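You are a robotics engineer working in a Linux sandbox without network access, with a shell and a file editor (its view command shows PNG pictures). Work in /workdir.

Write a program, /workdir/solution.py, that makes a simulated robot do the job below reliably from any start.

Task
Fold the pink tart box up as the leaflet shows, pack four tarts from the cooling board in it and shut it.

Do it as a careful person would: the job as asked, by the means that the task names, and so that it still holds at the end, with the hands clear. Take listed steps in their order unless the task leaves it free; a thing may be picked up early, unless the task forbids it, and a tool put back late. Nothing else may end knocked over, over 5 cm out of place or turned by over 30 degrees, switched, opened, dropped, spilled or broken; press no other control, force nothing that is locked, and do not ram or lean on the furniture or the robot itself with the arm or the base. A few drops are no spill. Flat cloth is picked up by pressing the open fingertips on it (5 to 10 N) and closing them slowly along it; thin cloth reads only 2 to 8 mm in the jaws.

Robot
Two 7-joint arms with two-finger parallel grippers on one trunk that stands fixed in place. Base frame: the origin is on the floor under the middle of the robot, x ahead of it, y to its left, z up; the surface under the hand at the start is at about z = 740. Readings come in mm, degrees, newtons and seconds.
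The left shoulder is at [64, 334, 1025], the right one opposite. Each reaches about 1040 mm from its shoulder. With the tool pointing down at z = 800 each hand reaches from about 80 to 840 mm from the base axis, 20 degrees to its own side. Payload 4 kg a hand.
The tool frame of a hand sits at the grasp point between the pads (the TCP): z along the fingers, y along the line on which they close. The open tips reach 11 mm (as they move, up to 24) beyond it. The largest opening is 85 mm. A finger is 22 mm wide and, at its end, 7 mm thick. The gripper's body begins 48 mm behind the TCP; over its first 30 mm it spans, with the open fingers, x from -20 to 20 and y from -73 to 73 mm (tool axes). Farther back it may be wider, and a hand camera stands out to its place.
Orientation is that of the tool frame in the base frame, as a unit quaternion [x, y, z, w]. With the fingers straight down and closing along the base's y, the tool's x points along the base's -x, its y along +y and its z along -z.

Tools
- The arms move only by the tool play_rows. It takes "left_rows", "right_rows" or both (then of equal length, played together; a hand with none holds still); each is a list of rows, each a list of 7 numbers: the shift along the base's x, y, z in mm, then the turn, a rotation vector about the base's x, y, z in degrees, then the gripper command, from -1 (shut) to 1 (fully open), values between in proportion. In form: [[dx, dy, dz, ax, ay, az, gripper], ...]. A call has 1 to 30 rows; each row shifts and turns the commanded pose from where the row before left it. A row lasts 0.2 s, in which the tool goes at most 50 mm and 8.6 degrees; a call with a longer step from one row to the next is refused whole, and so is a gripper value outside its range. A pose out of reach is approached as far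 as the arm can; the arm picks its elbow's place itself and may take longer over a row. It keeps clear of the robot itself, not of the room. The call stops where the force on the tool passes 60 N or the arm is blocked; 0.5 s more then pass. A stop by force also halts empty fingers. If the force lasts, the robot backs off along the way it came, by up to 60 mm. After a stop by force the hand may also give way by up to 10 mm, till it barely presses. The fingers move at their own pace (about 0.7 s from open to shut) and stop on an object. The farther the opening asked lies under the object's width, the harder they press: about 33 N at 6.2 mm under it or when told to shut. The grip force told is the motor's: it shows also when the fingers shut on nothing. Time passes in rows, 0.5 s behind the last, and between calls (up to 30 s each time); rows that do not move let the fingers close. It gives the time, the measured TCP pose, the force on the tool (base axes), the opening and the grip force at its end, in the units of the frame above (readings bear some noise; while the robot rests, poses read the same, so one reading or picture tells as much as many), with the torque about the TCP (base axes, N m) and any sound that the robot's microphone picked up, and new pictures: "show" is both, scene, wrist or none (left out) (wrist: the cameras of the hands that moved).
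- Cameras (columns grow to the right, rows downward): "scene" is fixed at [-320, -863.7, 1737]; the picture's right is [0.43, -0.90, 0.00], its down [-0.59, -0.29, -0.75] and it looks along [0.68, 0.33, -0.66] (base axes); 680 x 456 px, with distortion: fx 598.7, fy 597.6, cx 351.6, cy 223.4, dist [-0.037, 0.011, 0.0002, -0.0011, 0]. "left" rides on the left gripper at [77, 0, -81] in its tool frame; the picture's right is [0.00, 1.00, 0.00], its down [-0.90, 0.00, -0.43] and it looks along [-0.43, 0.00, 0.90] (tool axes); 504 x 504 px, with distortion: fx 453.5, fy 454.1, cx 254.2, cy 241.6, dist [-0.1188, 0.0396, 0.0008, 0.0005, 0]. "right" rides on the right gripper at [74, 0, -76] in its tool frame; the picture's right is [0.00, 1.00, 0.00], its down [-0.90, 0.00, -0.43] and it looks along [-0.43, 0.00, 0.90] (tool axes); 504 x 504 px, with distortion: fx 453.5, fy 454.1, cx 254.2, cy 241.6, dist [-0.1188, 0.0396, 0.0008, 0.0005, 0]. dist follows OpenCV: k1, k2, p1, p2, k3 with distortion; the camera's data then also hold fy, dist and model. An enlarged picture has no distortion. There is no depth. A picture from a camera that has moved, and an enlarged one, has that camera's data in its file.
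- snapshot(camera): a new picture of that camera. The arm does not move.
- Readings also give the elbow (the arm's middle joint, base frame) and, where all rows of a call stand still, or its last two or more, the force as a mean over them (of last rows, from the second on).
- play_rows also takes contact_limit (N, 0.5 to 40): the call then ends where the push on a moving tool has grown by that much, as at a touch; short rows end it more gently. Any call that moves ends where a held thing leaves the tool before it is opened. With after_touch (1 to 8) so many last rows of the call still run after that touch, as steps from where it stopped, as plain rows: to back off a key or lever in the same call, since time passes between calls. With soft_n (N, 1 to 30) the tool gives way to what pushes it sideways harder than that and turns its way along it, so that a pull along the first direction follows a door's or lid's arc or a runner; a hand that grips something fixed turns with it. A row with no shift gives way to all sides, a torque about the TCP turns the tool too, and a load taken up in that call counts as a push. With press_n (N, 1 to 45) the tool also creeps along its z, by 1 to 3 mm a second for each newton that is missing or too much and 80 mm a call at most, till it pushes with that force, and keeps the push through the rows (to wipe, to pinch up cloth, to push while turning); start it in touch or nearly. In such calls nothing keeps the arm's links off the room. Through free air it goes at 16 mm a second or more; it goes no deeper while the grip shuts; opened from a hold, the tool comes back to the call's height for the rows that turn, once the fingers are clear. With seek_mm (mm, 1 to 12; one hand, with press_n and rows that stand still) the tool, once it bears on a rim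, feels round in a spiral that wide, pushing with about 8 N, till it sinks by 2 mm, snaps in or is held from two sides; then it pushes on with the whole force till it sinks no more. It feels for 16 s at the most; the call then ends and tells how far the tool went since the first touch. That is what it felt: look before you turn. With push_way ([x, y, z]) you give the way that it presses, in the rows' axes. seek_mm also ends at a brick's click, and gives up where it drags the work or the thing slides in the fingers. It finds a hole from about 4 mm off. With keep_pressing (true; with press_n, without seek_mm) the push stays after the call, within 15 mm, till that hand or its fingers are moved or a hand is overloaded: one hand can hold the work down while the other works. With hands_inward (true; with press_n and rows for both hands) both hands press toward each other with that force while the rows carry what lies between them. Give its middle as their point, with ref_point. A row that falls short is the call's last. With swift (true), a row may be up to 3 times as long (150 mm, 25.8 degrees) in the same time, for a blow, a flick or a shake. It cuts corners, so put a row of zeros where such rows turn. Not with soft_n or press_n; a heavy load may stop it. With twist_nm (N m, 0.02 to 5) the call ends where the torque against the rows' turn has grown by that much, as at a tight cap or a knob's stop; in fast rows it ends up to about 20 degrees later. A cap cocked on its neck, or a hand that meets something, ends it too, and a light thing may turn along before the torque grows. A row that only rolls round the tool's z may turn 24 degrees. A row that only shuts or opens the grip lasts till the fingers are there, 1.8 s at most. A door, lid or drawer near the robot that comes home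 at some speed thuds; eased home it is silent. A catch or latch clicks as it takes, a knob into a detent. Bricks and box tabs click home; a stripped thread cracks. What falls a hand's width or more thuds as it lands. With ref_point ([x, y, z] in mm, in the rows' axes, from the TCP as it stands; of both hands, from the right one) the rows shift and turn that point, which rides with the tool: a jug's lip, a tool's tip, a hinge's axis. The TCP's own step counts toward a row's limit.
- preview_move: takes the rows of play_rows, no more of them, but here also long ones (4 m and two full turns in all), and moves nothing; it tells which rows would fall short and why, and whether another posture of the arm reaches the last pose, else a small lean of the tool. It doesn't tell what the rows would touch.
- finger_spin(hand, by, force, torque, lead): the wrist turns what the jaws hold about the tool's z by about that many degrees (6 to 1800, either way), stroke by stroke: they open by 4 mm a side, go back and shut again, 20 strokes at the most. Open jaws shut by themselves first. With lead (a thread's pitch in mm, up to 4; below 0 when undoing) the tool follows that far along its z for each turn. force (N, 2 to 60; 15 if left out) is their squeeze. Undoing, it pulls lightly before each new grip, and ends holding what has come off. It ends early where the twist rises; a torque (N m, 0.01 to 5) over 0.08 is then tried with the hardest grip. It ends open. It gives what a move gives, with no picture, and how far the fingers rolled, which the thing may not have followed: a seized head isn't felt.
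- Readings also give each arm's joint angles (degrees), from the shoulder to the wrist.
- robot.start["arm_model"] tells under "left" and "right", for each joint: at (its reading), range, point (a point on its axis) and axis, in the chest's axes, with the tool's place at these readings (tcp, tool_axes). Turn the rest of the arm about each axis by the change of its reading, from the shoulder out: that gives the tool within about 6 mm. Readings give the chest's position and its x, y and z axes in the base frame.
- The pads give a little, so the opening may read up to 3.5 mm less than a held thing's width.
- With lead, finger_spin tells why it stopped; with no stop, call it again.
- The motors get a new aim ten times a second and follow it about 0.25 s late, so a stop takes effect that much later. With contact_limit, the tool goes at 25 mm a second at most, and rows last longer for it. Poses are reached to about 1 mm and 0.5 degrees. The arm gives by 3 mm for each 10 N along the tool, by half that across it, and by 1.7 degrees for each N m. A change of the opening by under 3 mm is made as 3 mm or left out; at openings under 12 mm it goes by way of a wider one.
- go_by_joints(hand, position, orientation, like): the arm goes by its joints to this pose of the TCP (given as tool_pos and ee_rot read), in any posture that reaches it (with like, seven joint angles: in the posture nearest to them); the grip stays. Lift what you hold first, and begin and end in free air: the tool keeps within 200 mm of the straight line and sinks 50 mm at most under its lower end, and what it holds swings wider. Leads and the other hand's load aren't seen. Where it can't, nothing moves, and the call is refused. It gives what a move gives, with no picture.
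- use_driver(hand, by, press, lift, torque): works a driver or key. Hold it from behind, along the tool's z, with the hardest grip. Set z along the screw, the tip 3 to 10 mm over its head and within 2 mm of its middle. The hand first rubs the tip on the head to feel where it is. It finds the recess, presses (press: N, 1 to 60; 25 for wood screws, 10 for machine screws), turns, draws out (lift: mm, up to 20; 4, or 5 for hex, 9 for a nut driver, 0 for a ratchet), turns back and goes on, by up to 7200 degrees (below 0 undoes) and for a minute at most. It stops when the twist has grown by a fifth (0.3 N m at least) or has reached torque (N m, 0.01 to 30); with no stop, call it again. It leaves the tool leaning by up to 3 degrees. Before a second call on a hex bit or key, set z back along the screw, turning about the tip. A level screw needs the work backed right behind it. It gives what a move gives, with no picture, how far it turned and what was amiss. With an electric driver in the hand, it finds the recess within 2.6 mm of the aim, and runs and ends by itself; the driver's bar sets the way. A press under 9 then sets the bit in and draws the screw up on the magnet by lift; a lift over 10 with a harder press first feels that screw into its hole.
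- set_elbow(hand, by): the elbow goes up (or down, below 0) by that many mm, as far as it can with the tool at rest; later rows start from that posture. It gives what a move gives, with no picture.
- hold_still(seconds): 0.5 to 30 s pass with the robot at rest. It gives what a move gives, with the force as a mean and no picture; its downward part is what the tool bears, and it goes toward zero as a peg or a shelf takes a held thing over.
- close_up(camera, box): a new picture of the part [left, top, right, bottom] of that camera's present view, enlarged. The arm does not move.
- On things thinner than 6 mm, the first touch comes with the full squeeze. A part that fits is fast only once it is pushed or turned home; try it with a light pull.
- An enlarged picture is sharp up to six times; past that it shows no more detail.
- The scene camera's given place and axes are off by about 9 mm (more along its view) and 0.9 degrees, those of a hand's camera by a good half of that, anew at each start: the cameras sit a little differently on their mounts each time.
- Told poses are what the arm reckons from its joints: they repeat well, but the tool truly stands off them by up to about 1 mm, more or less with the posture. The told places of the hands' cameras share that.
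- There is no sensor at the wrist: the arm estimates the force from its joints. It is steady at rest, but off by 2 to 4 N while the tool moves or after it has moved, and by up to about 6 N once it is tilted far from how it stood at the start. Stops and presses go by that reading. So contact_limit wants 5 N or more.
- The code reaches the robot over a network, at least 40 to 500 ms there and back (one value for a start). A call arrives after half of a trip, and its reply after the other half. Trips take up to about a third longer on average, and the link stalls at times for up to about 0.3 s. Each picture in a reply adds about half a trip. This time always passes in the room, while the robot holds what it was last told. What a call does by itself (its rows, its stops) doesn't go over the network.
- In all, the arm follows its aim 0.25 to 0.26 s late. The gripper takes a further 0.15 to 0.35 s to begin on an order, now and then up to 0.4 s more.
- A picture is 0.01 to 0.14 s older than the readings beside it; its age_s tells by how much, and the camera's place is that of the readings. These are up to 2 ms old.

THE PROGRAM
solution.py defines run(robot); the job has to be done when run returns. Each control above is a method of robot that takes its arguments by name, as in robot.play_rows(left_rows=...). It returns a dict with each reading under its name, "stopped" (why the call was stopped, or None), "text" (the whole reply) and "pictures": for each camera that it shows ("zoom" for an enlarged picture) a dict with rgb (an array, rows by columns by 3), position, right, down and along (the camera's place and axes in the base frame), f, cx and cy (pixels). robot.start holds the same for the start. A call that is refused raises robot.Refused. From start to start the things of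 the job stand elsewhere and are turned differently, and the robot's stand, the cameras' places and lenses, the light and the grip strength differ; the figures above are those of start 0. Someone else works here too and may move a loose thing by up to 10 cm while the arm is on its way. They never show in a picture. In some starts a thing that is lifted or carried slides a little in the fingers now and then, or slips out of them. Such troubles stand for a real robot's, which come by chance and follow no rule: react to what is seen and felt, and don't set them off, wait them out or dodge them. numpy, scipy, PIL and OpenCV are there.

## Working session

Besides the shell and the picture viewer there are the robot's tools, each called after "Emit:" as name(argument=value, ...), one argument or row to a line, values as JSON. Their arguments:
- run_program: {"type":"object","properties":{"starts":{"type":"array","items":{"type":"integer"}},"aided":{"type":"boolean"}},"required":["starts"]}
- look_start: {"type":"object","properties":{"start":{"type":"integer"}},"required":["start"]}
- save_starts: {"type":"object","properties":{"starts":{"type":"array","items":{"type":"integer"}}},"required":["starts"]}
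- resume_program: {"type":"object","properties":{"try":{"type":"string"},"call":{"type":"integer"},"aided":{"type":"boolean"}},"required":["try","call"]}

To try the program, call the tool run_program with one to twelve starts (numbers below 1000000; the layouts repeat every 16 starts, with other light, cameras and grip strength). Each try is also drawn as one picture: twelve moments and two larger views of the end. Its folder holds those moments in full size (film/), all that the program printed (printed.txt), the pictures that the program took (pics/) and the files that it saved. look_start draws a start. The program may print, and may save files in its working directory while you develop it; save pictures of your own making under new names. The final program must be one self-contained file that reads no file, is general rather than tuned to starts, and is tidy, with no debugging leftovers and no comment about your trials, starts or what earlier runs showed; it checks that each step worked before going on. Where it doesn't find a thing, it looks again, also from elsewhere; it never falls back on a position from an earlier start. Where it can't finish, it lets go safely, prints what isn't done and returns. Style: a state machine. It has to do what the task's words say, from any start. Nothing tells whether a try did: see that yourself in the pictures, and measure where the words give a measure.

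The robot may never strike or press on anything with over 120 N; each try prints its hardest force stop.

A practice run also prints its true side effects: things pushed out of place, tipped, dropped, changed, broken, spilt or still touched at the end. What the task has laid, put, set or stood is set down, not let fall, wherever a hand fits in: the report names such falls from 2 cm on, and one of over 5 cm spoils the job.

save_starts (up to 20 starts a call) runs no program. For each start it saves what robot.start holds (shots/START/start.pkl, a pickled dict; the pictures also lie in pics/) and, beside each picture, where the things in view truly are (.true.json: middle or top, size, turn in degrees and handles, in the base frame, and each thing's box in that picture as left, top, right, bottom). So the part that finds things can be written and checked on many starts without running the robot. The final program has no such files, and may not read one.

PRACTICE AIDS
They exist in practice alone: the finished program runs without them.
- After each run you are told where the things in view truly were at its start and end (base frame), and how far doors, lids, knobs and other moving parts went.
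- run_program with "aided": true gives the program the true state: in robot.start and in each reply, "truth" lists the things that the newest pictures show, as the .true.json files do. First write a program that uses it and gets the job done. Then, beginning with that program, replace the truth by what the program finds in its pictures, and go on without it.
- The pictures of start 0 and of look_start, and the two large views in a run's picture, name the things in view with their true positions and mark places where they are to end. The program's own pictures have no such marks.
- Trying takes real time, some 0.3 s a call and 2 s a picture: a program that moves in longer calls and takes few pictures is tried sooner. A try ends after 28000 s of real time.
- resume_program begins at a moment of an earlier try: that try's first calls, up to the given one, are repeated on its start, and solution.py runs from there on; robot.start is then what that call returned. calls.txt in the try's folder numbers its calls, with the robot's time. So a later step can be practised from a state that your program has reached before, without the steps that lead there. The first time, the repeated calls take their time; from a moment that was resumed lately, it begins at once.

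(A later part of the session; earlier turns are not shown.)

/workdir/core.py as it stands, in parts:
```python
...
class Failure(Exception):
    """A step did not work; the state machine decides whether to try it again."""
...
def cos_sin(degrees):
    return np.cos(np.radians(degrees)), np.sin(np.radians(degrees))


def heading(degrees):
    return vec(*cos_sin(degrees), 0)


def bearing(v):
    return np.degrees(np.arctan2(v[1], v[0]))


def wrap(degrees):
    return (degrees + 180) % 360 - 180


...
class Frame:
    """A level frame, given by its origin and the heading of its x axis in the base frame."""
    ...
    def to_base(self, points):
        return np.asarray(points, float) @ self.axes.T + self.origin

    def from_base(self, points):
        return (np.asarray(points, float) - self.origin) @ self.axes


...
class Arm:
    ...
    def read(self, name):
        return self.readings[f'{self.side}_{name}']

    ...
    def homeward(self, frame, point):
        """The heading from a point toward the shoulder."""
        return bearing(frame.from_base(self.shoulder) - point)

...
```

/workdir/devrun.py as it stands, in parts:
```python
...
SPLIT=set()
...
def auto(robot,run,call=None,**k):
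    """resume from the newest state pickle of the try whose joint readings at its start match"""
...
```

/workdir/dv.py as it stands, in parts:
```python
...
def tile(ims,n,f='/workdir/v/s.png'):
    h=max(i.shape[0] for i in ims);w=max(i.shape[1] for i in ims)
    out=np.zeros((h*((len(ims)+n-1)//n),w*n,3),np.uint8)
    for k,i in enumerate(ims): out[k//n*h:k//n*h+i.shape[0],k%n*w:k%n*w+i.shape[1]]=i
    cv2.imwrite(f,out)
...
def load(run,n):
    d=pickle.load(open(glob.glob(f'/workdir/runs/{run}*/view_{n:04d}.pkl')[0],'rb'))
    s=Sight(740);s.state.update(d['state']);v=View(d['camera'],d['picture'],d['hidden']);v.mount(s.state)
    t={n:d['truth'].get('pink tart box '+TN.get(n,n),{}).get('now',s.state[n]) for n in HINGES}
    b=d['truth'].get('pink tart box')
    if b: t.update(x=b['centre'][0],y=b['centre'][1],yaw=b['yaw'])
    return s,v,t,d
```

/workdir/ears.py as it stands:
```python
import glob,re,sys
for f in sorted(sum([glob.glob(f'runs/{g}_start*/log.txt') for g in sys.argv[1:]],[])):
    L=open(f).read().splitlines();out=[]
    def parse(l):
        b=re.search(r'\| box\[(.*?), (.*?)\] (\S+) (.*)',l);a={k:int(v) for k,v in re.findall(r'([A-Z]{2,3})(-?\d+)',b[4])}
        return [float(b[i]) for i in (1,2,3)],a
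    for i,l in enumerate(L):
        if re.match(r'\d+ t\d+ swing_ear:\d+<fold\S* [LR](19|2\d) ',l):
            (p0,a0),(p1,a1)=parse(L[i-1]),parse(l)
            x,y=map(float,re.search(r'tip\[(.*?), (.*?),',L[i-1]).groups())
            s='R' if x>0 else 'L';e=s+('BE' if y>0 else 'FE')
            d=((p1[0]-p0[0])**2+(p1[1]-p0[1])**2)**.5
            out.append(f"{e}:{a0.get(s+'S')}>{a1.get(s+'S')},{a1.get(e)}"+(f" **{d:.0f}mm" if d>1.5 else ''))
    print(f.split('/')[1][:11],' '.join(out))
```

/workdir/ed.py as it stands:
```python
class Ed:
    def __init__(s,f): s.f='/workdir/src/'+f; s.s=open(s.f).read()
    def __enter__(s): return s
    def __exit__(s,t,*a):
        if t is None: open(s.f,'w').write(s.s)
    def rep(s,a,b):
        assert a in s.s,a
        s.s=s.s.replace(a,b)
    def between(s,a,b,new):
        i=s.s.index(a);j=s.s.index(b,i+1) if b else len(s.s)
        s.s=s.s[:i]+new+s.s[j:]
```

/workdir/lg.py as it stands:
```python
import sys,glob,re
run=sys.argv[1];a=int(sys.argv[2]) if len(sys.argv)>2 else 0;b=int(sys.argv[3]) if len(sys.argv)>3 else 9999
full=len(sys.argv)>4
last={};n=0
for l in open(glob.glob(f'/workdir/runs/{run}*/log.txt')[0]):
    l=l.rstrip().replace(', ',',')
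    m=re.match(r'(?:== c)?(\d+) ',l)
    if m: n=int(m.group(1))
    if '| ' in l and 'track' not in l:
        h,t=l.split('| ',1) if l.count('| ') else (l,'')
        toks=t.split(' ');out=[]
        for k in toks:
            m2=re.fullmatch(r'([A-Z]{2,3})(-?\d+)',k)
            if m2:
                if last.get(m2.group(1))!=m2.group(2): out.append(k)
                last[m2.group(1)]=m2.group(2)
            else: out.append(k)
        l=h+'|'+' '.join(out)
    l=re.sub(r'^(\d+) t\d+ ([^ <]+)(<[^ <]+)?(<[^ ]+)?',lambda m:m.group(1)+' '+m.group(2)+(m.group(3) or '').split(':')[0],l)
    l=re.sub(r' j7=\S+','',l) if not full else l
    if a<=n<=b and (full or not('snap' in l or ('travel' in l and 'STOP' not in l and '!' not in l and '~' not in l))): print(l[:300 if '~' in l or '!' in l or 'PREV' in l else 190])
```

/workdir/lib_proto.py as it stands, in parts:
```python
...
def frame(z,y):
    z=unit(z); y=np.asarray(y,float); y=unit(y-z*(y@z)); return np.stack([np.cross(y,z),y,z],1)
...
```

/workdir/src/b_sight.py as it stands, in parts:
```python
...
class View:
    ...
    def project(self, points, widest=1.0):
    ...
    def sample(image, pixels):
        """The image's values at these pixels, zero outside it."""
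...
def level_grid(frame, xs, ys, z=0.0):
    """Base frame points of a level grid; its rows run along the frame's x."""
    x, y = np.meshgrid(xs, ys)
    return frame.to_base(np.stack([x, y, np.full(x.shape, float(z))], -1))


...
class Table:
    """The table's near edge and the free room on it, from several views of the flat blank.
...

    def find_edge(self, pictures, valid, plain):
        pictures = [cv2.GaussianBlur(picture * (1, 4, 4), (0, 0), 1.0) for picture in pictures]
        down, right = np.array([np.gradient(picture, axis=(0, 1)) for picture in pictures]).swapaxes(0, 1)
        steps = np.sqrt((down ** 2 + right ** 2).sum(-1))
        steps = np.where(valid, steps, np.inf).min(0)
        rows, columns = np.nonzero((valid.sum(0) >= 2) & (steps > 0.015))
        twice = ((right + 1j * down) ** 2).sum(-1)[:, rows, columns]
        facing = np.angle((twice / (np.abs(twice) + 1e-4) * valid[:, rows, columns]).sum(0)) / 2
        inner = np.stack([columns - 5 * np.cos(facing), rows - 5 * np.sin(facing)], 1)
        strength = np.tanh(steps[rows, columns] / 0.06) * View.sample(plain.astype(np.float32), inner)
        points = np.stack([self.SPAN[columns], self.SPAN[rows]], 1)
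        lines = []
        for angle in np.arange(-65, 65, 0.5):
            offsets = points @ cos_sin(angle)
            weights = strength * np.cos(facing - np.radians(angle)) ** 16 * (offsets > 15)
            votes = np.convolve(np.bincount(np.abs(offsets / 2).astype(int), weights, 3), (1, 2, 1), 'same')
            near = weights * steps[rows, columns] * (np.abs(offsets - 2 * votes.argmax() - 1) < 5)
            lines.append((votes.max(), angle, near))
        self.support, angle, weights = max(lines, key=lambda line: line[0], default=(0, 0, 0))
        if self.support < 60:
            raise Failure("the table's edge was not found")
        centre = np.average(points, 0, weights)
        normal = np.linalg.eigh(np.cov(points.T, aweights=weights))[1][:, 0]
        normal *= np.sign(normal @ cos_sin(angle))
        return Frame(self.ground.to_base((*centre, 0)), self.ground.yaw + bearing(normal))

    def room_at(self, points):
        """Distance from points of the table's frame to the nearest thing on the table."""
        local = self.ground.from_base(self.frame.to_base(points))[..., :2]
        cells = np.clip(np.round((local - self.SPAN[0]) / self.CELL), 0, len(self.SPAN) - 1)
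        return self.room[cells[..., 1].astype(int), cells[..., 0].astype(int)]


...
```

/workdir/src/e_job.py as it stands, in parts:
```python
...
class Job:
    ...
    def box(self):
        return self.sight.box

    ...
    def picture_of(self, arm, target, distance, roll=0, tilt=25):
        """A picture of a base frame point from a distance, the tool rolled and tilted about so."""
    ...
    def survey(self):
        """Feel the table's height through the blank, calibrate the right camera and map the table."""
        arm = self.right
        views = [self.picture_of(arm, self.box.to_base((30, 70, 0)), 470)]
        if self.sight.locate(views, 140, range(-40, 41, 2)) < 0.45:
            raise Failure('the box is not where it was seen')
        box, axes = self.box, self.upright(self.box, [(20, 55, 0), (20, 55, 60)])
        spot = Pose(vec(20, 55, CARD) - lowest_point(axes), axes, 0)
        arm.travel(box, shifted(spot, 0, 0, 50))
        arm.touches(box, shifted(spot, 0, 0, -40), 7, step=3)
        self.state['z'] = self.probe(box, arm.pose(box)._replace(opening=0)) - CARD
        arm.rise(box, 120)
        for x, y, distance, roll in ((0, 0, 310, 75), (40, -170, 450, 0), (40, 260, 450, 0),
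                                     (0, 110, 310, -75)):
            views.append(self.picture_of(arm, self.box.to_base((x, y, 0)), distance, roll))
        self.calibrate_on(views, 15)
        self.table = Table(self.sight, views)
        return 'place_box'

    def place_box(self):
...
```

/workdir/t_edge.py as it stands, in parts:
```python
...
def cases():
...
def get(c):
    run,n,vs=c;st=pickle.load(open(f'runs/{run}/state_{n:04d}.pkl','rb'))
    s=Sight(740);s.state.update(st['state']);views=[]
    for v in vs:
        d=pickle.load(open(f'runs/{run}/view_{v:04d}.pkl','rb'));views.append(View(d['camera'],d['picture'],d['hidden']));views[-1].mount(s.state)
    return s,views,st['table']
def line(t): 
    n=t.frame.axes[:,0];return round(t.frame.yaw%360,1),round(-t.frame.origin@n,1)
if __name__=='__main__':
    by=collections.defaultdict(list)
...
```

```bash
cd /workdir && python - <<'E'
from ed import Ed
with Ed('b_sight.py') as e:
    e.between("    def find_edge(self","    def room_at(",'''    def find_edge(self, pictures, valid, plain):
        """The line that has the most steps from the table's colour along it and no bare table
        beyond it, as a frame. Its support is the length, in cells, that speaks for it."""
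        pictures = [cv2.GaussianBlur(picture * (1, 4, 4), (0, 0), 1.0) for picture in pictures]
        down, right = np.array([np.gradient(picture, axis=(0, 1)) for picture in pictures]).swapaxes(0, 1)
        steps = np.sqrt((down ** 2 + right ** 2).sum(-1))
        bare = (plain > 0.6) & (np.where(valid, steps, 0).max(0) < 0.03)
        bare = self.SPAN[::2][np.argwhere(cv2.erode(bare.astype(np.uint8), np.ones((5, 5)))[::2, ::2])[:, ::-1]]
        steps = np.where(valid, steps, np.inf).min(0)
        rows, columns = np.nonzero(valid.any(0) & (steps > 0.015))
        twice = ((right + 1j * down) ** 2).sum(-1)[:, rows, columns]
        facing = np.angle((twice / (np.abs(twice) + 1e-4) * valid[:, rows, columns]).sum(0)) / 2
        inner = np.round([rows - 5 * np.sin(facing), columns - 5 * np.cos(facing)]).astype(int)
        strength = np.tanh(steps[rows, columns] / 0.06) * plain[tuple(inner.clip(0, len(plain) - 1))]
        points = np.stack([self.SPAN[columns], self.SPAN[rows]], 1)
        lines = []
        for angle in np.arange(-65, 65, 0.5):
            offsets = points @ cos_sin(angle)
            weights = strength * np.cos(facing - np.radians(angle)) ** 16 * (offsets > 15)
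            votes = np.convolve(np.bincount(np.abs(offsets / 2).astype(int), weights, 360), (1, 2, 1), 'same')
            before = np.searchsorted(np.sort(bare @ cos_sin(angle)), 2 * np.arange(360))
            votes *= np.exp((before - len(bare)) / (0.03 * len(bare) + 1)) / 4
            near = weights * steps[rows, columns] * (np.abs(offsets - 2 * votes.argmax() - 1) < 5)
            lines.append((votes.max(), angle, near + 1e-12))
        self.support, angle, weights = max(lines, key=lambda line: line[0])
        centre = np.average(points, 0, weights)
        normal = np.linalg.eigh(np.cov(points.T, aweights=weights))[1][:, 0]
        normal *= np.sign(normal @ cos_sin(angle))
        return Frame(self.ground.to_base((*centre, 0)), self.ground.yaw + bearing(normal))

''')
with Ed('e_job.py') as e:
    e.rep('''        self.table = Table(self.sight, views)
        return 'place_box'
''','''        for nearer in (0, 150, 250):
            if nearer:
                spot = self.box.origin + heading(arm.homeward(BASE, self.box.origin)) * nearer
                views.append(self.picture_of(arm, spot, 450, tilt=10))
            table = Table(self.sight, views)
            if table.support > 65:
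                self.table = table
                return 'place_box'
        raise Failure("the table's edge was not found")
''')
E
cat > t_edge4.py <<'E'
from t_edge import *
import multiprocessing as mp,time
TRUE={0:551,1:551,6:551,7:551,9:551,12:551}
def one(c):
    s,views,t=get(c);k=int(c[0].split('start')[1])%16
    yaw,d=(180,501) if k in(2,15) else (135,TRUE.get(k,501))
    t0=time.process_time();t=Table(s,views);t0=time.process_time()-t0;n=heading(yaw);p=s.box.origin;p=p+n*(-d-p@n)
    grid=level_grid(t.ground,t.SPAN,t.SPAN);im=np.zeros(grid.shape,np.float32)
    for v in views[::-1]:
        px=v.project(grid);m=v.sample(v.clear,px)[...,None]>.99;im=np.where(m,v.sample(v.rgb,px),im)
    im=np.clip(im*1.2,0,255).astype(np.uint8)[...,::-1].copy();e=(t.room<4)&(t.room>0);im[e]=(255,255,0);im[np.abs(t.frame.from_base(grid)[...,0])<1.2]=(0,255,0)
    im=cv2.resize(im[:,60:440],None,fx=.5,fy=.5,interpolation=cv2.INTER_AREA);cv2.putText(im,c[0].replace('_start','_'),(2,12),0,.4,(255,255,255))
    return c[0],wrap(t.frame.yaw-yaw),t.frame.from_base(p)[0],t.support,t0,im
if __name__=='__main__':
    with mp.Pool(2) as p: R=p.map(one,cases())
    X=np.array([r[1:5] for r in R]);print(X.min(0),X.max(0),X.std(0))
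    R=sorted([r for r in R if r[0][:3] in('066','072','080','084')],key=lambda r:int(r[0].split('start')[1])%16)
    tile([r[5] for r in R],10)
E
time OMP_NUM_THREADS=1 python t_edge4.py
```

```text
[ -0.19  -1.22 114.18   0.93] [  0.19   1.27 371.19   2.04] [ 0.07  0.6  76.11  0.18]
real	1m3.965s
user	1m43.399s
sys	0m13.802s
```

View /workdir/v/s.png

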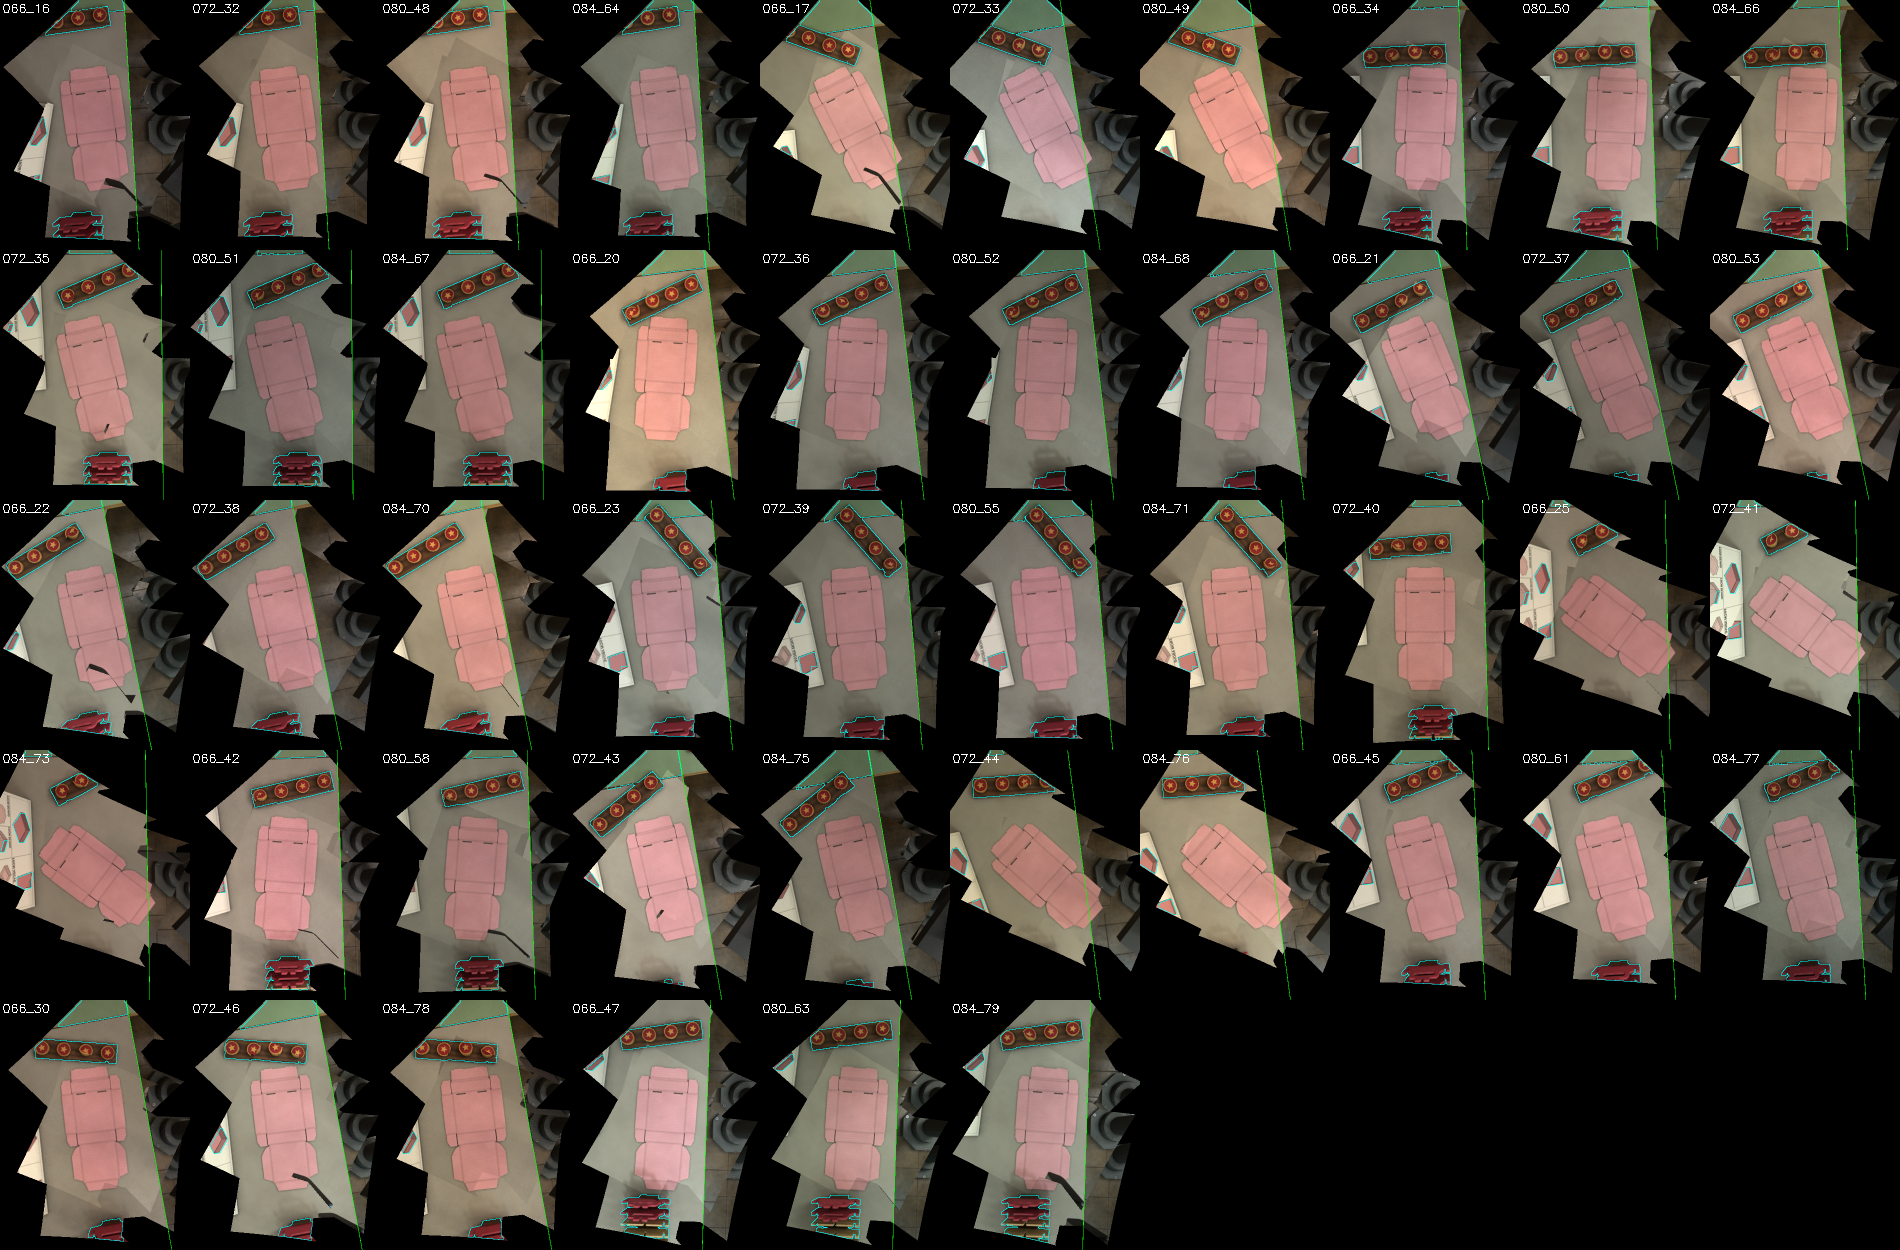

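```bash
cd /workdir; python ears.py 084; python lg.py 084_start64 112 175 | cut -c1-230
```

```text
084_start64 LBE:92>85,157 RBE:90>59,172 **18mm LFE:85>86,144 RFE:74>83,149
084_start66 LBE:88>82,159 RBE:90>85,154 LFE:81>84,147 RFE:83>88,145
084_start67 LBE:92>86,159 RBE:90>86,158 LFE:86>86,145 RFE:85>85,141
084_start68 LBE:92>86,157 RBE:91>86,158 LFE:85>86,143 RFE:86>86,143
084_start70 LBE:92>86,157 RBE:90>86,157 LFE:86>86,144 RFE:86>86,143
084_start71 
084_start73 LBE:93>85,158 RBE:91>86,155 LFE:84>86,146 RFE:86>88,145
084_start75 LBE:93>86,157 RBE:91>87,157 LFE:86>86,144 RFE:86>86,143
084_start76 LBE:90>83,158 RBE:90>86,156 LFE:82>84,145 RFE:86>88,142
084_start77 LBE:92>86,158 RBE:90>81,169 **7mm LFE:85>86,144 RFE:82>82,144
084_start78 LBE:92>85,158 RBE:90>86,154 LFE:84>87,145 RFE:87>87,144
084_start79 LBE:95>87,157 RBE:90>86,156 LFE:87>86,144 RFE:83>88,146
112 overfold:1225<lift_by_edge R3 tip[-55.3,44.5,18.2] F[-8.1,2.2,9.6] w0.0g19.7 |box[0.8,0.5] -0.5 LS154 LBE-54 LFE-54
113 overfold:1225<lift_by_edge R3 tip[-54.5,44.3,16.6] F[-7.9,1.6,6.7] w0.0g19.9 |box[0.8,0.5] -0.5 LS157 LBE-66 LFE-66
114 overfold:1225<lift_by_edge R3 tip[-54.4,44.3,16.6] F[-6.4,0.5,4.7] w0.0g19.8 |box[0.8,0.5] -0.5 LBE-68 LFE-68
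115 wait:648<overfold L0 tip[2.1,-52.8,9.8] F[7.1,-0.1,33.4] w0.0g19.9 R0 tip[-54.3,44.4,16.6] F[-6.3,0.5,4.8] w0.0g20.5 |box[0.8,0.5] -1.5
116 overfold:1228<lift_by_edge R6 tip[-117.2,44.5,87.6] F[-0.3,0.6,-2.6] w0.0g21.7 |box[0.8,0.5] -1.5 LS93 LBE-37 LFE-37
117 rise:810<lift_by_edge R3 tip[-117.9,44.8,165.0] F[-2.2,0.3,-2.3] w0.0g21.3 |box[0.8,0.5] -1.5 LS92
   track True 0.87 3.4s err[0.6,0.8,0.4] -0.4 RBE-49/-30 | est LS93 LBE-36 LFE-37
== c120 t218 fold_back_ears err[0.6,0.8,0.4] -0.4 RBE-49/-30 edge 50,40 |
123 swing_ear:1333<fold R3 tip[-123.1,87.0,56.3] F[-0.9,0.7,-0.1] w0.0g24.2 |box[0.6,0.8] -0.4
124 touches:724<swing_ear R1 tip[-122.6,87.1,11.5] F[-2.3,0.9,-0.9] w0.0g24.1 |box[0.6,0.8] -0.4
125 swing_ear:1336<fold R24 tip[-50.3,49.3,13.7] F[0.9,1.2,-0.9] w0.0g24.1 |box[-0.1,0.1] -0.4 LS85 LBE157
126 wait:648<swing_ear L0 tip[1.5,-52.6,9.9] F[4.2,0.9,32.4] w0.0g20.2 |box[-0.8,0.7] -0.4
127 swing_ear:1338<fold R9 tip[-51.7,109.8,166.2] F[-2.0,0.5,-2.2] w0.0g24.1 |box[-0.8,0.7] -0.4 LBE92
129 lift_elbow:801<travel R0 tip[-51.6,109.4,166.9] F[0.2,-0.2,-1.7] w0.0g24.4 |box[-0.8,0.7] -0.4 !right hand out of reach,approached as far as the arm can: row 1
   track True 0.87 2.3s err[-0.3,0.9,0.4] -0.2 RBE-49/-30 | est LS85 LBE92
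134 swing_ear:1333<fold R3 tip[117.7,74.7,55.9] F[-0.4,-0.2,-0.7] w0.0g21.8 |box[-0.3,0.9] -0.2
135 touches:724<swing_ear R1 tip[117.4,78.2,10.2] F[-1.2,-1.2,0.4] w0.0g22.3 |box[-0.3,0.9] -0.2
136 swing_ear:1336<fold R28 tip[46.6,51.9,13.2] F[-4.6,2.3,1.0] w0.0g21.9 |box[-13.2,-11.7] 7.8 RS59 RBE172
137 wait:648<swing_ear L0 tip[-2.7,-61.8,10.0] F[0.4,-5.9,33.6] w0.0g20.0 |box[-13.2,-11.7] 7.8
138 swing_ear:1338<fold R9 tip[50.5,116.4,165.9] F[-0.1,1.6,-1.4] w0.0g22.5 |box[-13.2,-11.7] 7.8 RS72 RBE101
140 lift_elbow:801<travel R0 tip[50.5,116.1,166.4] F[0.5,0.7,-1.0] w0.0g22.3 |box[-13.2,-11.7] 7.8 !right hand out of reach,approached as far as the arm can: row 1
   track True 0.90 3.6s err[-0.3,0.8,0.4] 0.2  | est RS73 RBE102
FAILURE fold_back_ears the box has turned under the holding fingers
143 rise:810<withdraw L5 tip[20.1,-44.3,145.3] F[-0.0,0.4,1.2] w0.0g24.2 |box[7.0,3.1] 1.2
145 lift_elbow:801<travel L0 tip[19.9,-43.9,145.8] F[-0.6,0.2,0.3] w0.0g24.0 |box[7.0,3.1] 1.2 !left hand out of reach,approached as far as the arm can: row 1
== c146 t287 place_box err[7.0,3.1,0.4] 1.2  edge 48,71 |
   track True 0.90 2.2s err[0.5,1.7,0.4] 0.3  | est RS72 RBE100
152 probe:1162<touch_table R2 tip[-129.8,241.5,11.6] F[-0.0,0.6,-0.4] w0.0g22.5 |box[0.5,1.7] 0.3
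153 probe:1164<touch_table R3 tip[-129.5,241.9,3.0] F[2.4,-0.4,7.0] w0.0g22.9 |box[0.5,1.7] 0.3
154 place_box:1555 R1 tip[-129.6,241.8,3.0] F[1.1,-0.6,3.4] w0.0g23.1 |box[0.5,1.7] 0.3
155 place_box:1556 R8 tip[-79.3,241.0,3.0] F[-4.1,0.7,2.8] w0.0g23.0 |box[10.7,-2.9] -6.7
156 place_box:1557 R3 tip[-88.2,241.5,72.1] F[0.9,1.9,-1.0] w0.0g23.0 |box[10.7,-2.9] -6.7
   track True 0.83 2.3s err[0.5,1.6,0.4] 0.5 RBE92/101 | est RS72 RBE92
== c158 t310 fold_back_ears err[0.5,1.6,0.4] 0.5 RBE92/101 edge 45,40 |
   track True 0.95 2.1s err[-0.9,0.8,0.4] 0.4  | est RS72 RBE102
164 lift_elbow:801<travel L0 tip[122.9,-58.4,194.8] F[-0.6,-0.6,0.6] w85.1g0.0 |box[-0.9,0.8] 0.4 !left hand out of reach,approached as far as the arm can: row 1
166 touches:724<press_down L2 tip[2.6,-52.7,12.3] F[0.9,-0.5,0.9] w0.0g24.3 |box[-0.9,0.8] 0.4
167 press_down:1205<hold L6 tip[-1.8,-51.6,9.7] F[12.3,-1.2,31.1] w0.0g19.8 |box[-4.4,1.4] -0.6
168 press_down:1207<hold L3 tip[-1.8,-51.6,9.7] F[6.7,-1.0,31.9] w0.0g20.0 |box[-4.4,1.4] -0.6
== c168 t333 fold_front_ears err[-4.4,1.4,0.4] -0.6  edge 43,39 |
169 rise:810<look L4 tip[6.6,-52.2,78.3] F[0.0,-0.1,-0.3] w0.0g24.3 |box[-0.9,0.8] 0.4
   track True 0.93 2.4s err[-0.8,0.8,0.4] 0.2  | est RS73 RBE101
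174 lift_elbow:801<travel L0 tip[124.5,56.9,194.2] F[-0.4,0.2,0.0] w84.7g0.0 |box[-0.8,0.8] 0.2 !left hand out of reach,approached as far as the arm can: row 1
```

```bash
cd /workdir && grep "^==" runs/084_start77/log.txt | sed -n 6,8p | cut -c1-150; python lg.py 084_start77 128 152 | cut -c1-200 | grep -v lift_elbow; cat > solution.py <<'E'
import sys;sys.path.insert(0,'/workdir')
import devrun
from devrun import go,auto
devrun.SPLIT.add('swing_ear')
def run(robot): auto(robot,'084',stop_at='fold_front_ears')
E
```

```text
== c96 t180 fold_left_side err[0.2, 0.4, 0.6] 0.2 RBE-34/-30 edge 45,39 | RS90 RBE-30 RFE-30
== c128 t236 fold_back_ears err[-0.0, 0.6, 0.6] 0.3  edge 47,37 | LS92 LBE-35 LFE-35 RS90 RBE-30 RFE-30
== c150 t292 fold_front_ears err[-0.5, 0.4, 0.6] 0.6 RS93/81 edge 46,53 | LS85 LBE92 LFE-35 RS81 RBE99 RFE-30
   track True 0.97 3.7s err[-0.0,0.6,0.6] 0.3  | est LS92 LBE-34 LFE-36
== c128 t236 fold_back_ears err[-0.0,0.6,0.6] 0.3  edge 47,37 |
131 swing_ear:1333<fold R3 tip[-123.4,87.3,55.7] F[0.7,-0.1,3.0] w0.0g29.0 |box[-0.0,0.6] 0.3
132 touches:724<swing_ear R1 tip[-123.2,87.2,10.5] F[0.0,0.9,1.1] w0.0g28.9 |box[-0.0,0.6] 0.3
133 swing_ear:1336<fold R24 tip[-49.8,47.2,12.8] F[1.6,1.6,2.3] w0.0g29.1 |box[-0.0,0.6] 0.3 LS86 LBE158
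134 wait:648<swing_ear L0 tip[0.9,-53.2,9.2] F[1.6,0.6,31.9] w0.0g25.7 |box[-1.4,0.5] 0.3 LS85 LBE157
135 swing_ear:1338<fold R9 tip[-51.7,108.8,166.4] F[0.8,-0.2,0.9] w0.0g29.2 |box[-1.4,0.5] 0.3 LBE92
   track True 0.97 2.4s err[-0.6,0.5,0.6] 0.5  | est LS85 LBE92
142 swing_ear:1333<fold R3 tip[122.2,89.6,55.8] F[1.1,1.3,0.9] w0.0g28.9 |box[-0.6,0.5] 0.5
143 touches:724<swing_ear R1 tip[121.9,92.7,11.5] F[0.9,0.3,3.0] w0.0g28.8 |box[-0.6,0.5] 0.5
144 swing_ear:1336<fold R29 tip[48.2,51.1,13.1] F[0.4,2.8,1.5] w0.0g29.1 |box[-6.9,-1.9] 4.5 RS81 RBE169
145 wait:648<swing_ear L0 tip[-0.7,-54.9,9.4] F[-0.7,0.3,33.1] w0.0g26.1 |box[-6.9,-1.9] 4.5
146 swing_ear:1338<fold R9 tip[50.8,115.7,166.8] F[1.4,-0.2,1.1] w0.0g28.3 |box[-6.9,-1.9] 4.5 RBE99
   track True 0.85 2.1s err[-0.5,0.4,0.6] 0.6 RS93/81 | est RS93 RBE100
== c150 t292 fold_front_ears err[-0.5,0.4,0.6] 0.6 RS93/81 edge 46,53 |
152 rise:810<look L4 tip[14.0,-52.4,80.3] F[-1.2,0.4,-0.5] w0.0g29.7 |box[5.8,-0.4] 0.6
```

Emit:
resume_program(
  try="084_start64",
  call=120,
  aided=true,
)

```text
start 64: the program ran to its end; ended at 344 s after 80 calls; force stops 0; side effects: tart box is still touched; picture: runs/085_start64/film.png
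truly, at the start (base frame, mm): pink tart box middle [563.0, -427.0, 741.0], turned 131.0 degrees; tart middle [901.0, -257.0, 759.0], turned 77.0 degrees; pink tart box inside top [562.0, -428.0, 743.0], turned 131.0 degrees; tart middle [795.0, -129.0, 759.0], turned 151.0 degrees; tart middle [848.0, -193.0, 759.0], turned 114.0 degrees; tart middle [955.0, -320.0, 759.0], turned 40.0 degrees; pink tart box right back ear middle [421.0, -420.0, 741.0], turned to 0.0 degrees (shut 90.0, open 0.0); pink tart box right lid wing middle [351.0, -494.0, 741.0], turned to 0.0 degrees (shut 90.0, open 0.0); pink tart box back wall middle [485.0, -494.0, 741.0], turned to -0.0 degrees (shut 90.0, open 0.0); pink tart box lid middle [411.0, -559.0, 741.0], turned to 0.0 degrees (shut 90.0, open 0.0); pink tart box right side middle [499.0, -353.0, 741.0], turned to 0.0 degrees (shut 90.0, open 0.0); pink tart box lid flap middle [341.0, -620.0, 741.0], turned to 0.0 degrees (shut 90.0, open 0.0); pink tart box left lid wing middle [467.0, -627.0, 741.0], turned to 0.0 degrees (shut 90.0, open 0.0); juice strainer middle [711.0, 117.0, 753.0], turned -45.0 degrees; pink tart box left back ear middle [550.0, -568.0, 741.0], turned to 0.0 degrees (shut 90.0, open 0.0); juice cup middle [647.0, 180.0, 758.0], turned -45.0 degrees
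truly, at the end (base frame, mm): pink tart box middle [501.0, -342.0, 741.0], turned 133.0 degrees; tart middle [901.0, -257.0, 759.0], turned 77.0 degrees; pink tart box inside top [500.0, -343.0, 743.0], turned 133.0 degrees; tart middle [795.0, -129.0, 759.0], turned 151.0 degrees; tart middle [848.0, -193.0, 759.0], turned 114.0 degrees; tart middle [955.0, -320.0, 759.0], turned 40.0 degrees; pink tart box front wall middle [576.0, -271.0, 742.0], turned to 0.6 degrees (shut 90.0, open 0.0); pink tart box wall top middle [594.0, -254.0, 742.0], turned to -0.0 degrees (shut 90.0, open 0.0); pink tart box right front ear middle [509.0, -203.0, 758.0], turned to -29.9 degrees (shut 90.0, open 0.0); pink tart box right side middle [444.0, -282.0, 762.0], turned to 72.6 degrees (shut 90.0, open 0.0); pink tart box inner wall middle [612.0, -237.0, 742.0], turned to -0.0 degrees (shut 90.0, open 0.0); pink tart box left side middle [555.0, -399.0, 763.0], turned to 84.3 degrees (shut 90.0, open 0.0); pink tart box left front ear middle [639.0, -342.0, 761.0], turned to -36.7 degrees (shut 90.0, open 0.0); pink tart box right back ear middle [406.0, -349.0, 769.0], turned to 101.1 degrees (shut 90.0, open 0.0); pink tart box left back ear middle [482.0, -435.0, 765.0], turned to 92.0 degrees (shut 90.0, open 0.0); pink tart box back wall middle [426.0, -413.0, 741.0], turned to 0.0 degrees (shut 90.0, open 0.0)
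truly, parts that move: pink tart box right back ear turns from 90 (shut) to 0 (open) degrees: 0 at the start, -61.9 to 172 on the way, 101.1 at the end; pink tart box right lid wing turns from 90 (shut) to 0 (open) degrees: 0 at the start, 0 to 0 on the way, -0 at the end; pink tart box back wall turns from 90 (shut) to 0 (open) degrees: -0 at the start, -2.6 to 0.2 on the way, 0 at the end; pink tart box lid turns from 90 (shut) to 0 (open) degrees: 0 at the start, -0.2 to 0.1 on the way, 0 at the end; pink tart box right side turns from 90 (shut) to 0 (open) degrees: 0 at the start, 0 to 155.5 on the way, 72.6 at the end; pink tart box lid flap turns from 90 (shut) to 0 (open) degrees: 0 at the start, 0 to 0 on the way, 0 at the end; pink tart box left lid wing turns from 90 (shut) to 0 (open) degrees: 0 at the start, 0 to 0 on the way, -0 at the end; pink tart box left back ear turns from 90 (shut) to 0 (open) degrees: 0 at the start, -67.8 to 158.2 on the way, 92 at the end
resumed (np.float64(0.19999999999998863), '084_start64', 120)
c120 t219 fold_back_ears err[0.6, 0.8, 0.4] -0.4 RBE-49/-30 edge 50,40 | LS92 LBE-37 LFE-37 RS90 RBE-30 RFE-30
fold_back_ears: the box has turned under the holding fingers
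c178 t301 place_box err[7.7, 1.7, 0.4] 0.5  edge 47,69 | LS84 LBE92 LFE-37 RS72 RBE101 RFE-30
c190 t324 fold_back_ears err[0.3, 0.9, 0.4] 0.4 RBE92/101 edge 44,39 | LS84 LBE92 LFE-37 RS72 RBE101 RFE-30
c200 t344 fold_front_ears err[-4.1, 0.8, 0.4] -0.7  edge 43,39 | LS84 LBE92 LFE-37 RS73 RBE101 RFE-30
end c200 t344 real 69s err[-4.1, 0.8, 0.4] -0.7  | LS84 LBE92 LFE-37 RS73 RBE101 RFE-30
```

```bash
cd /workdir && python lg.py 085_start64 122 170 | cut -c1-150 | grep -v lift_elbow; sed -n '1,139p' src/a_base.py | sed -n '/^CARD/,$p'
```

```text
123 swing_ear:1337<fold R3 tip[-123.3,86.4,55.9] F[0.3,0.6,-1.1] w0.0g24.5 |box[0.6,0.8] -0.4
124 touches:728<swing_ear R1 tip[-123.9,86.7,10.5] F[0.0,1.1,-0.2] w0.0g24.0 |box[0.6,0.8] -0.4
125 swing_ear:1340<fold R2 tip[-115.6,100.7,11.1] F[-1.8,-0.8,-1.0] w0.0g24.1 |box[0.6,0.8] -0.4
126 swing_ear:1340<fold R2 tip[-101.0,110.2,11.4] F[-2.9,-0.5,-1.1] w0.0g24.3 |box[0.6,0.8] -0.4 LBE-18
127 swing_ear:1340<fold R2 tip[-82.8,116.6,11.1] F[-4.1,0.9,-2.4] w0.0g24.6 |box[0.6,0.8] -0.4 LBE10
128 swing_ear:1340<fold R2 tip[-66.4,121.2,11.3] F[-3.2,0.9,-1.2] w0.0g24.1 |box[0.6,0.8] -0.4 LBE32
129 swing_ear:1340<fold R2 tip[-57.6,118.8,11.6] F[-2.9,1.1,-2.8] w0.0g24.1 |box[0.6,0.8] -0.4 LBE44
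130 swing_ear:1340<fold R2 tip[-49.6,114.4,13.6] F[-2.3,1.9,-2.0] w0.0g24.4 |box[-0.1,0.1] -0.4 LS90 LBE56
131 swing_ear:1340<fold R2 tip[-42.3,108.0,16.6] F[-2.0,2.6,-0.9] w0.0g24.8 |box[-0.1,0.1] -0.4 LS89 LBE68
132 swing_ear:1340<fold R2 tip[-36.7,100.5,18.4] F[-2.7,2.1,-0.7] w0.0g24.3 |box[-0.1,0.1] -0.4 LS87 LBE80
133 swing_ear:1340<fold R2 tip[-33.3,92.5,20.8] F[-1.0,2.1,-1.5] w0.0g24.4 |box[-0.1,0.1] -0.4 LS85 LBE91
134 swing_ear:1340<fold R2 tip[-34.4,77.4,18.7] F[1.1,1.6,-0.6] w0.0g24.3 |box[-0.1,0.1] -0.4 LBE111
135 swing_ear:1340<fold R2 tip[-41.1,64.6,16.2] F[0.0,1.3,-0.6] w0.0g23.8 |box[-0.1,0.1] -0.4 LBE133
136 swing_ear:1340<fold R2 tip[-51.1,48.0,13.0] F[-1.4,1.8,-0.6] w0.0g24.5 |box[-0.1,0.1] -0.4 LBE158
137 wait:652<swing_ear L0 tip[1.5,-52.9,9.8] F[4.0,0.8,32.3] w0.0g20.4 |box[-0.8,0.7] -0.4 LS84
138 swing_ear:1342<fold R2 tip[-35.5,74.2,11.9] F[-1.8,-0.6,-2.0] w0.0g24.1 |box[-0.8,0.7] -0.4 LBE117
139 swing_ear:1342<fold R2 tip[-38.0,97.7,11.2] F[0.7,-0.4,-2.2] w0.0g24.3 |box[-0.8,0.7] -0.4 LBE92
140 swing_ear:1342<fold R2 tip[-52.6,109.7,49.8] F[-0.4,0.6,-1.8] w0.0g24.3 |box[-0.8,0.7] -0.4
141 swing_ear:1342<fold R2 tip[-52.0,109.2,127.6] F[-0.8,-0.6,-2.0] w0.0g24.2 |box[-0.8,0.7] -0.4
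142 swing_ear:1342<fold R1 tip[-51.8,109.1,167.3] F[-0.5,0.8,-2.2] w0.0g23.9 |box[-0.8,0.7] -0.4
   track True 0.89 1.2s err[-0.2,1.1,0.4] -0.2 RBE-49/-30 | est LS85 LBE92
149 swing_ear:1337<fold R3 tip[117.1,74.6,56.2] F[-1.4,-0.4,0.9] w0.0g22.6 |box[-0.2,1.1] -0.2
150 touches:728<swing_ear R1 tip[117.2,77.7,10.5] F[-0.7,1.2,1.3] w0.0g21.8 |box[-0.2,1.1] -0.2
151 swing_ear:1340<fold R2 tip[119.6,96.0,10.6] F[0.8,-0.6,-0.2] w0.0g22.8 |box[-0.2,1.1] -0.2
152 swing_ear:1340<fold R2 tip[107.2,107.0,10.3] F[0.7,-0.2,0.0] w0.0g22.0 |box[-0.2,1.1] -0.2 RBE-28
153 swing_ear:1340<fold R2 tip[89.8,113.4,11.0] F[1.1,0.2,-0.8] w0.0g22.4 |box[-0.2,1.1] -0.2
154 swing_ear:1340<fold R2 tip[71.4,122.6,10.3] F[2.0,-2.5,-0.8] w0.0g22.0 |box[-0.2,1.1] -0.2 RS91 RBE23
155 swing_ear:1340<fold R2 tip[63.8,119.2,11.2] F[1.0,3.2,-1.6] w0.0g22.0 |box[-0.2,1.1] -0.2 RS92 RBE36
156 swing_ear:1340<fold R2 tip[63.6,115.3,12.3] F[2.4,2.8,0.7] w0.0g21.7 |box[-0.2,1.1] -0.2 RS94 RBE42
157 swing_ear:1340<fold R2 tip[54.7,112.3,13.9] F[4.1,4.7,1.2] w0.0g21.7 |box[-4.4,-0.5] 2.8 RBE47
158 swing_ear:1340<fold R2 tip[47.3,109.7,15.5] F[5.4,4.4,-0.3] w0.0g21.9 |box[-7.2,-2.1] 3.8 RS93 RBE51
159 swing_ear:1340<fold R2 tip[40.8,109.8,16.6] F[6.6,5.9,-2.2] w0.0g21.7 |box[-11.3,-3.7] 6.8 BW-2 RS94 RBE52
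160 swing_ear:1340<fold R2 tip[41.4,106.0,18.0] F[4.1,11.0,-2.3] w0.0g22.2 |box[-11.3,-3.7] 6.8 BW-3 RBE59
161 swing_ear:1340<fold R2 tip[40.4,97.8,19.3] F[2.4,11.7,-1.2] w0.0g21.7 |box[-12.0,-4.5] 7.8 RS92 RBE81
162 swing_ear:1340<fold R2 tip[30.7,76.5,19.3] F[-1.4,3.4,0.9] w0.0g21.6 |box[-12.5,-8.0] 7.8 RS86 RBE129
163 swing_ear:1340<fold R2 tip[34.5,62.3,16.4] F[-1.8,0.3,0.0] w0.0g21.8 |box[-12.5,-8.0] 7.8 RS78 RBE155
164 swing_ear:1340<fold R2 tip[46.6,53.0,13.3] F[-3.2,2.2,0.4] w0.0g21.7 |box[-12.5,-8.0] 7.8 RS62 RBE172
165 wait:652<swing_ear L0 tip[-2.5,-58.7,10.1] F[-2.4,-3.4,32.4] w0.0g19.9 |box[-11.9,-7.3] 7.8
166 swing_ear:1342<fold R2 tip[30.5,72.2,11.3] F[-1.6,-0.7,-0.2] w0.0g21.9 |box[-11.9,-7.3] 7.8 RS71 RBE134
167 swing_ear:1342<fold R2 tip[42.3,103.1,10.9] F[-2.3,0.2,-2.0] w0.0g22.1 |box[-11.9,-7.3] 7.8 RS72 RBE102
168 swing_ear:1342<fold R2 tip[49.5,115.6,49.6] F[0.0,2.1,-1.1] w0.0g21.7 |box[-11.9,-7.3] 7.8 RBE101
169 swing_ear:1342<fold R2 tip[49.9,116.1,127.3] F[-2.1,1.8,-1.7] w0.0g22.0 |box[-11.9,-7.3] 7.8
170 swing_ear:1342<fold R1 tip[50.2,116.5,166.0] F[-0.6,0.0,0.0] w0.0g22.0 |box[-11.9,-7.3] 7.8
CARD = 3.0
Panel = namedtuple('Panel', 'parent hinge out length outline')


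def both_halves(half):
    return half + [(-x, y) for x, y in reversed(half)]


def lay_out_panels():
    """Each panel's parent, hinge point, direction away from the hinge, length and outline."""
    def panel(parent, x, y, out, outline):
        hinge, out, outline = vec(x, y, CARD / 2), vec(*out, 0), np.array(outline, float)
        return Panel(parent, hinge, out, ((outline - hinge[:2]) @ out[:2]).max(), outline)

    def strip(parent, y, half):
        return panel(parent, 0, y, (0, np.sign(y)), both_halves(half))

    panels = {
        'base': panel(None, 0, 0, (0, 1), both_halves([(76.4, -81.5), (76.4, 81.5)])),
        'front wall': strip('base', -81.5, [(76.6, -81.5), (77.8, -88), (77.8, -124.6)]),
        'wall top': strip('front wall', -124.6, [(73.8, -124.6), (73.8, -130.8)]),
        'inner wall': strip('wall top', -130.8, [
            (73.8, -130.8), (71.3, -172.5), (59, -172.5), (57.5, -175.6), (26.5, -175.6),
            (25, -172.5)]),
        'back wall': strip('base', 81.5, [(76.4, 81.5), (76.4, 124.7)]),
        'lid': strip('back wall', 124.7, [(72, 124.7), (72, 277.7)]),
        'flap': strip('lid', 277.7, [(67.5, 277.7), (55.8, 312.6)]),
    }
    for side, sign in (('left', -1), ('right', 1)):
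        def sided(parent, x, y, out, outline):
            return panel(parent, sign * x, y, (sign * out[0], out[1]),
                         [(sign * u, v) for u, v in outline])
        wall = side + ' side'
        panels[wall] = sided('base', 76.4, 0, (1, 0), [
            (76.4, -78.2), (120, -78.2), (120, 78.2), (76.4, 78.2)])
        panels[side + ' back ear'] = sided(wall, 99, 78.2, (0, 1), [
            (79.5, 78.2), (118, 78.2), (118, 108.5), (108, 128.9), (79.5, 128.9)])
        panels[side + ' front ear'] = sided(wall, 99, -78.2, (0, -1), [
            (79.5, -78.2), (118, -78.2), (118, -115), (108, -134.5), (79.5, -134.5)])
        panels[side + ' wing'] = sided('lid', 72, 205, (1, 0), [
            (72, 130.5), (80, 132.5), (89, 139.5), (98, 151), (107.3, 170), (107.3, 257.7),
            (72, 271.2)])
    return panels


PANELS = lay_out_panels()
HINGES = [name for name in PANELS if name != 'base']


def carried_by(hinges):
    """The panels that move when these hinges turn."""
    moved = []
    for name, panel in PANELS.items():
        if name in hinges or panel.parent in moved:
            moved.append(name)
    return moved
```

```bash
cd /workdir && cat > /tmp/t.py <<'E'
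import sys;sys.path.insert(0,'/workdir')
from dv import *
import re
for f in sorted(glob.glob('runs/08[04]_start*/log.txt')):
    m=re.search(r'== c(\d+) t\d+ fold_back_ears',open(f).read())
    if not m: continue
    d=pickle.load(open(os.path.dirname(f)+'/state_%04d.pkl'%int(m[1]),'rb'));st=d['state'];B=Frame((st['x'],st['y'],st['z']),st['yaw'])
    sh=d['arms']['right']['shoulder'];w=B.to_base((115,113.4,10+24.4+309))
    print(f.split('/')[1],int(f.split('start')[1].split('/')[0])%16,B.from_base(sh),'span %.0f'%np.linalg.norm(w-sh))
E
python /tmp/t.py; python -c "
import pickle;d=pickle.load(open('/workdir/shots/0/start.pkl','rb'));print(d['arm_model']['right']['range'])"
```

```text
080_start48 0 [318.38 299.94 285.67] span 282
080_start49 1 [286.3  372.23 285.63] span 316
080_start50 2 [465.74 375.61 284.89] span 442
080_start51 3 [256.38 352.42 285.65] span 284
080_start52 4 [254.55 339.97 285.76] span 272
080_start53 5 [261.78 394.82 285.2 ] span 323
080_start55 7 [321.91 245.62 285.22] span 252
080_start58 10 [259.16 347.8  285.43] span 281
080_start61 13 [248.7  335.41 285.02] span 266
080_start63 15 [457.38 384.92 285.68] span 441
084_start64 0 [301.54 310.44 285.13] span 278
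084_start66 2 [455.85 385.41 285.45] span 440
084_start67 3 [257.46 357.26 285.86] span 288
084_start68 4 [248.45 365.54 285.44] span 291
084_start70 6 [288.8  403.12 285.42] span 343
084_start73 9 [316.31 344.41 285.58] span 312
084_start75 11 [254.56 358.13 285.24] span 288
084_start76 12 [305.63 384.45 285.43] span 336
084_start77 13 [249.33 347.78 285.43] span 276
084_start78 14 [246.89 372.13 285.34] span 296
084_start79 15 [477.17 366.35 285.82] span 445
[[-175.0, 175.0], [-126.0, 126.0], [-175.0, 175.0], [2.0, 145.0], [-175.0, 175.0], [-117.0, 117.0], [-175.0, 175.0]]
```

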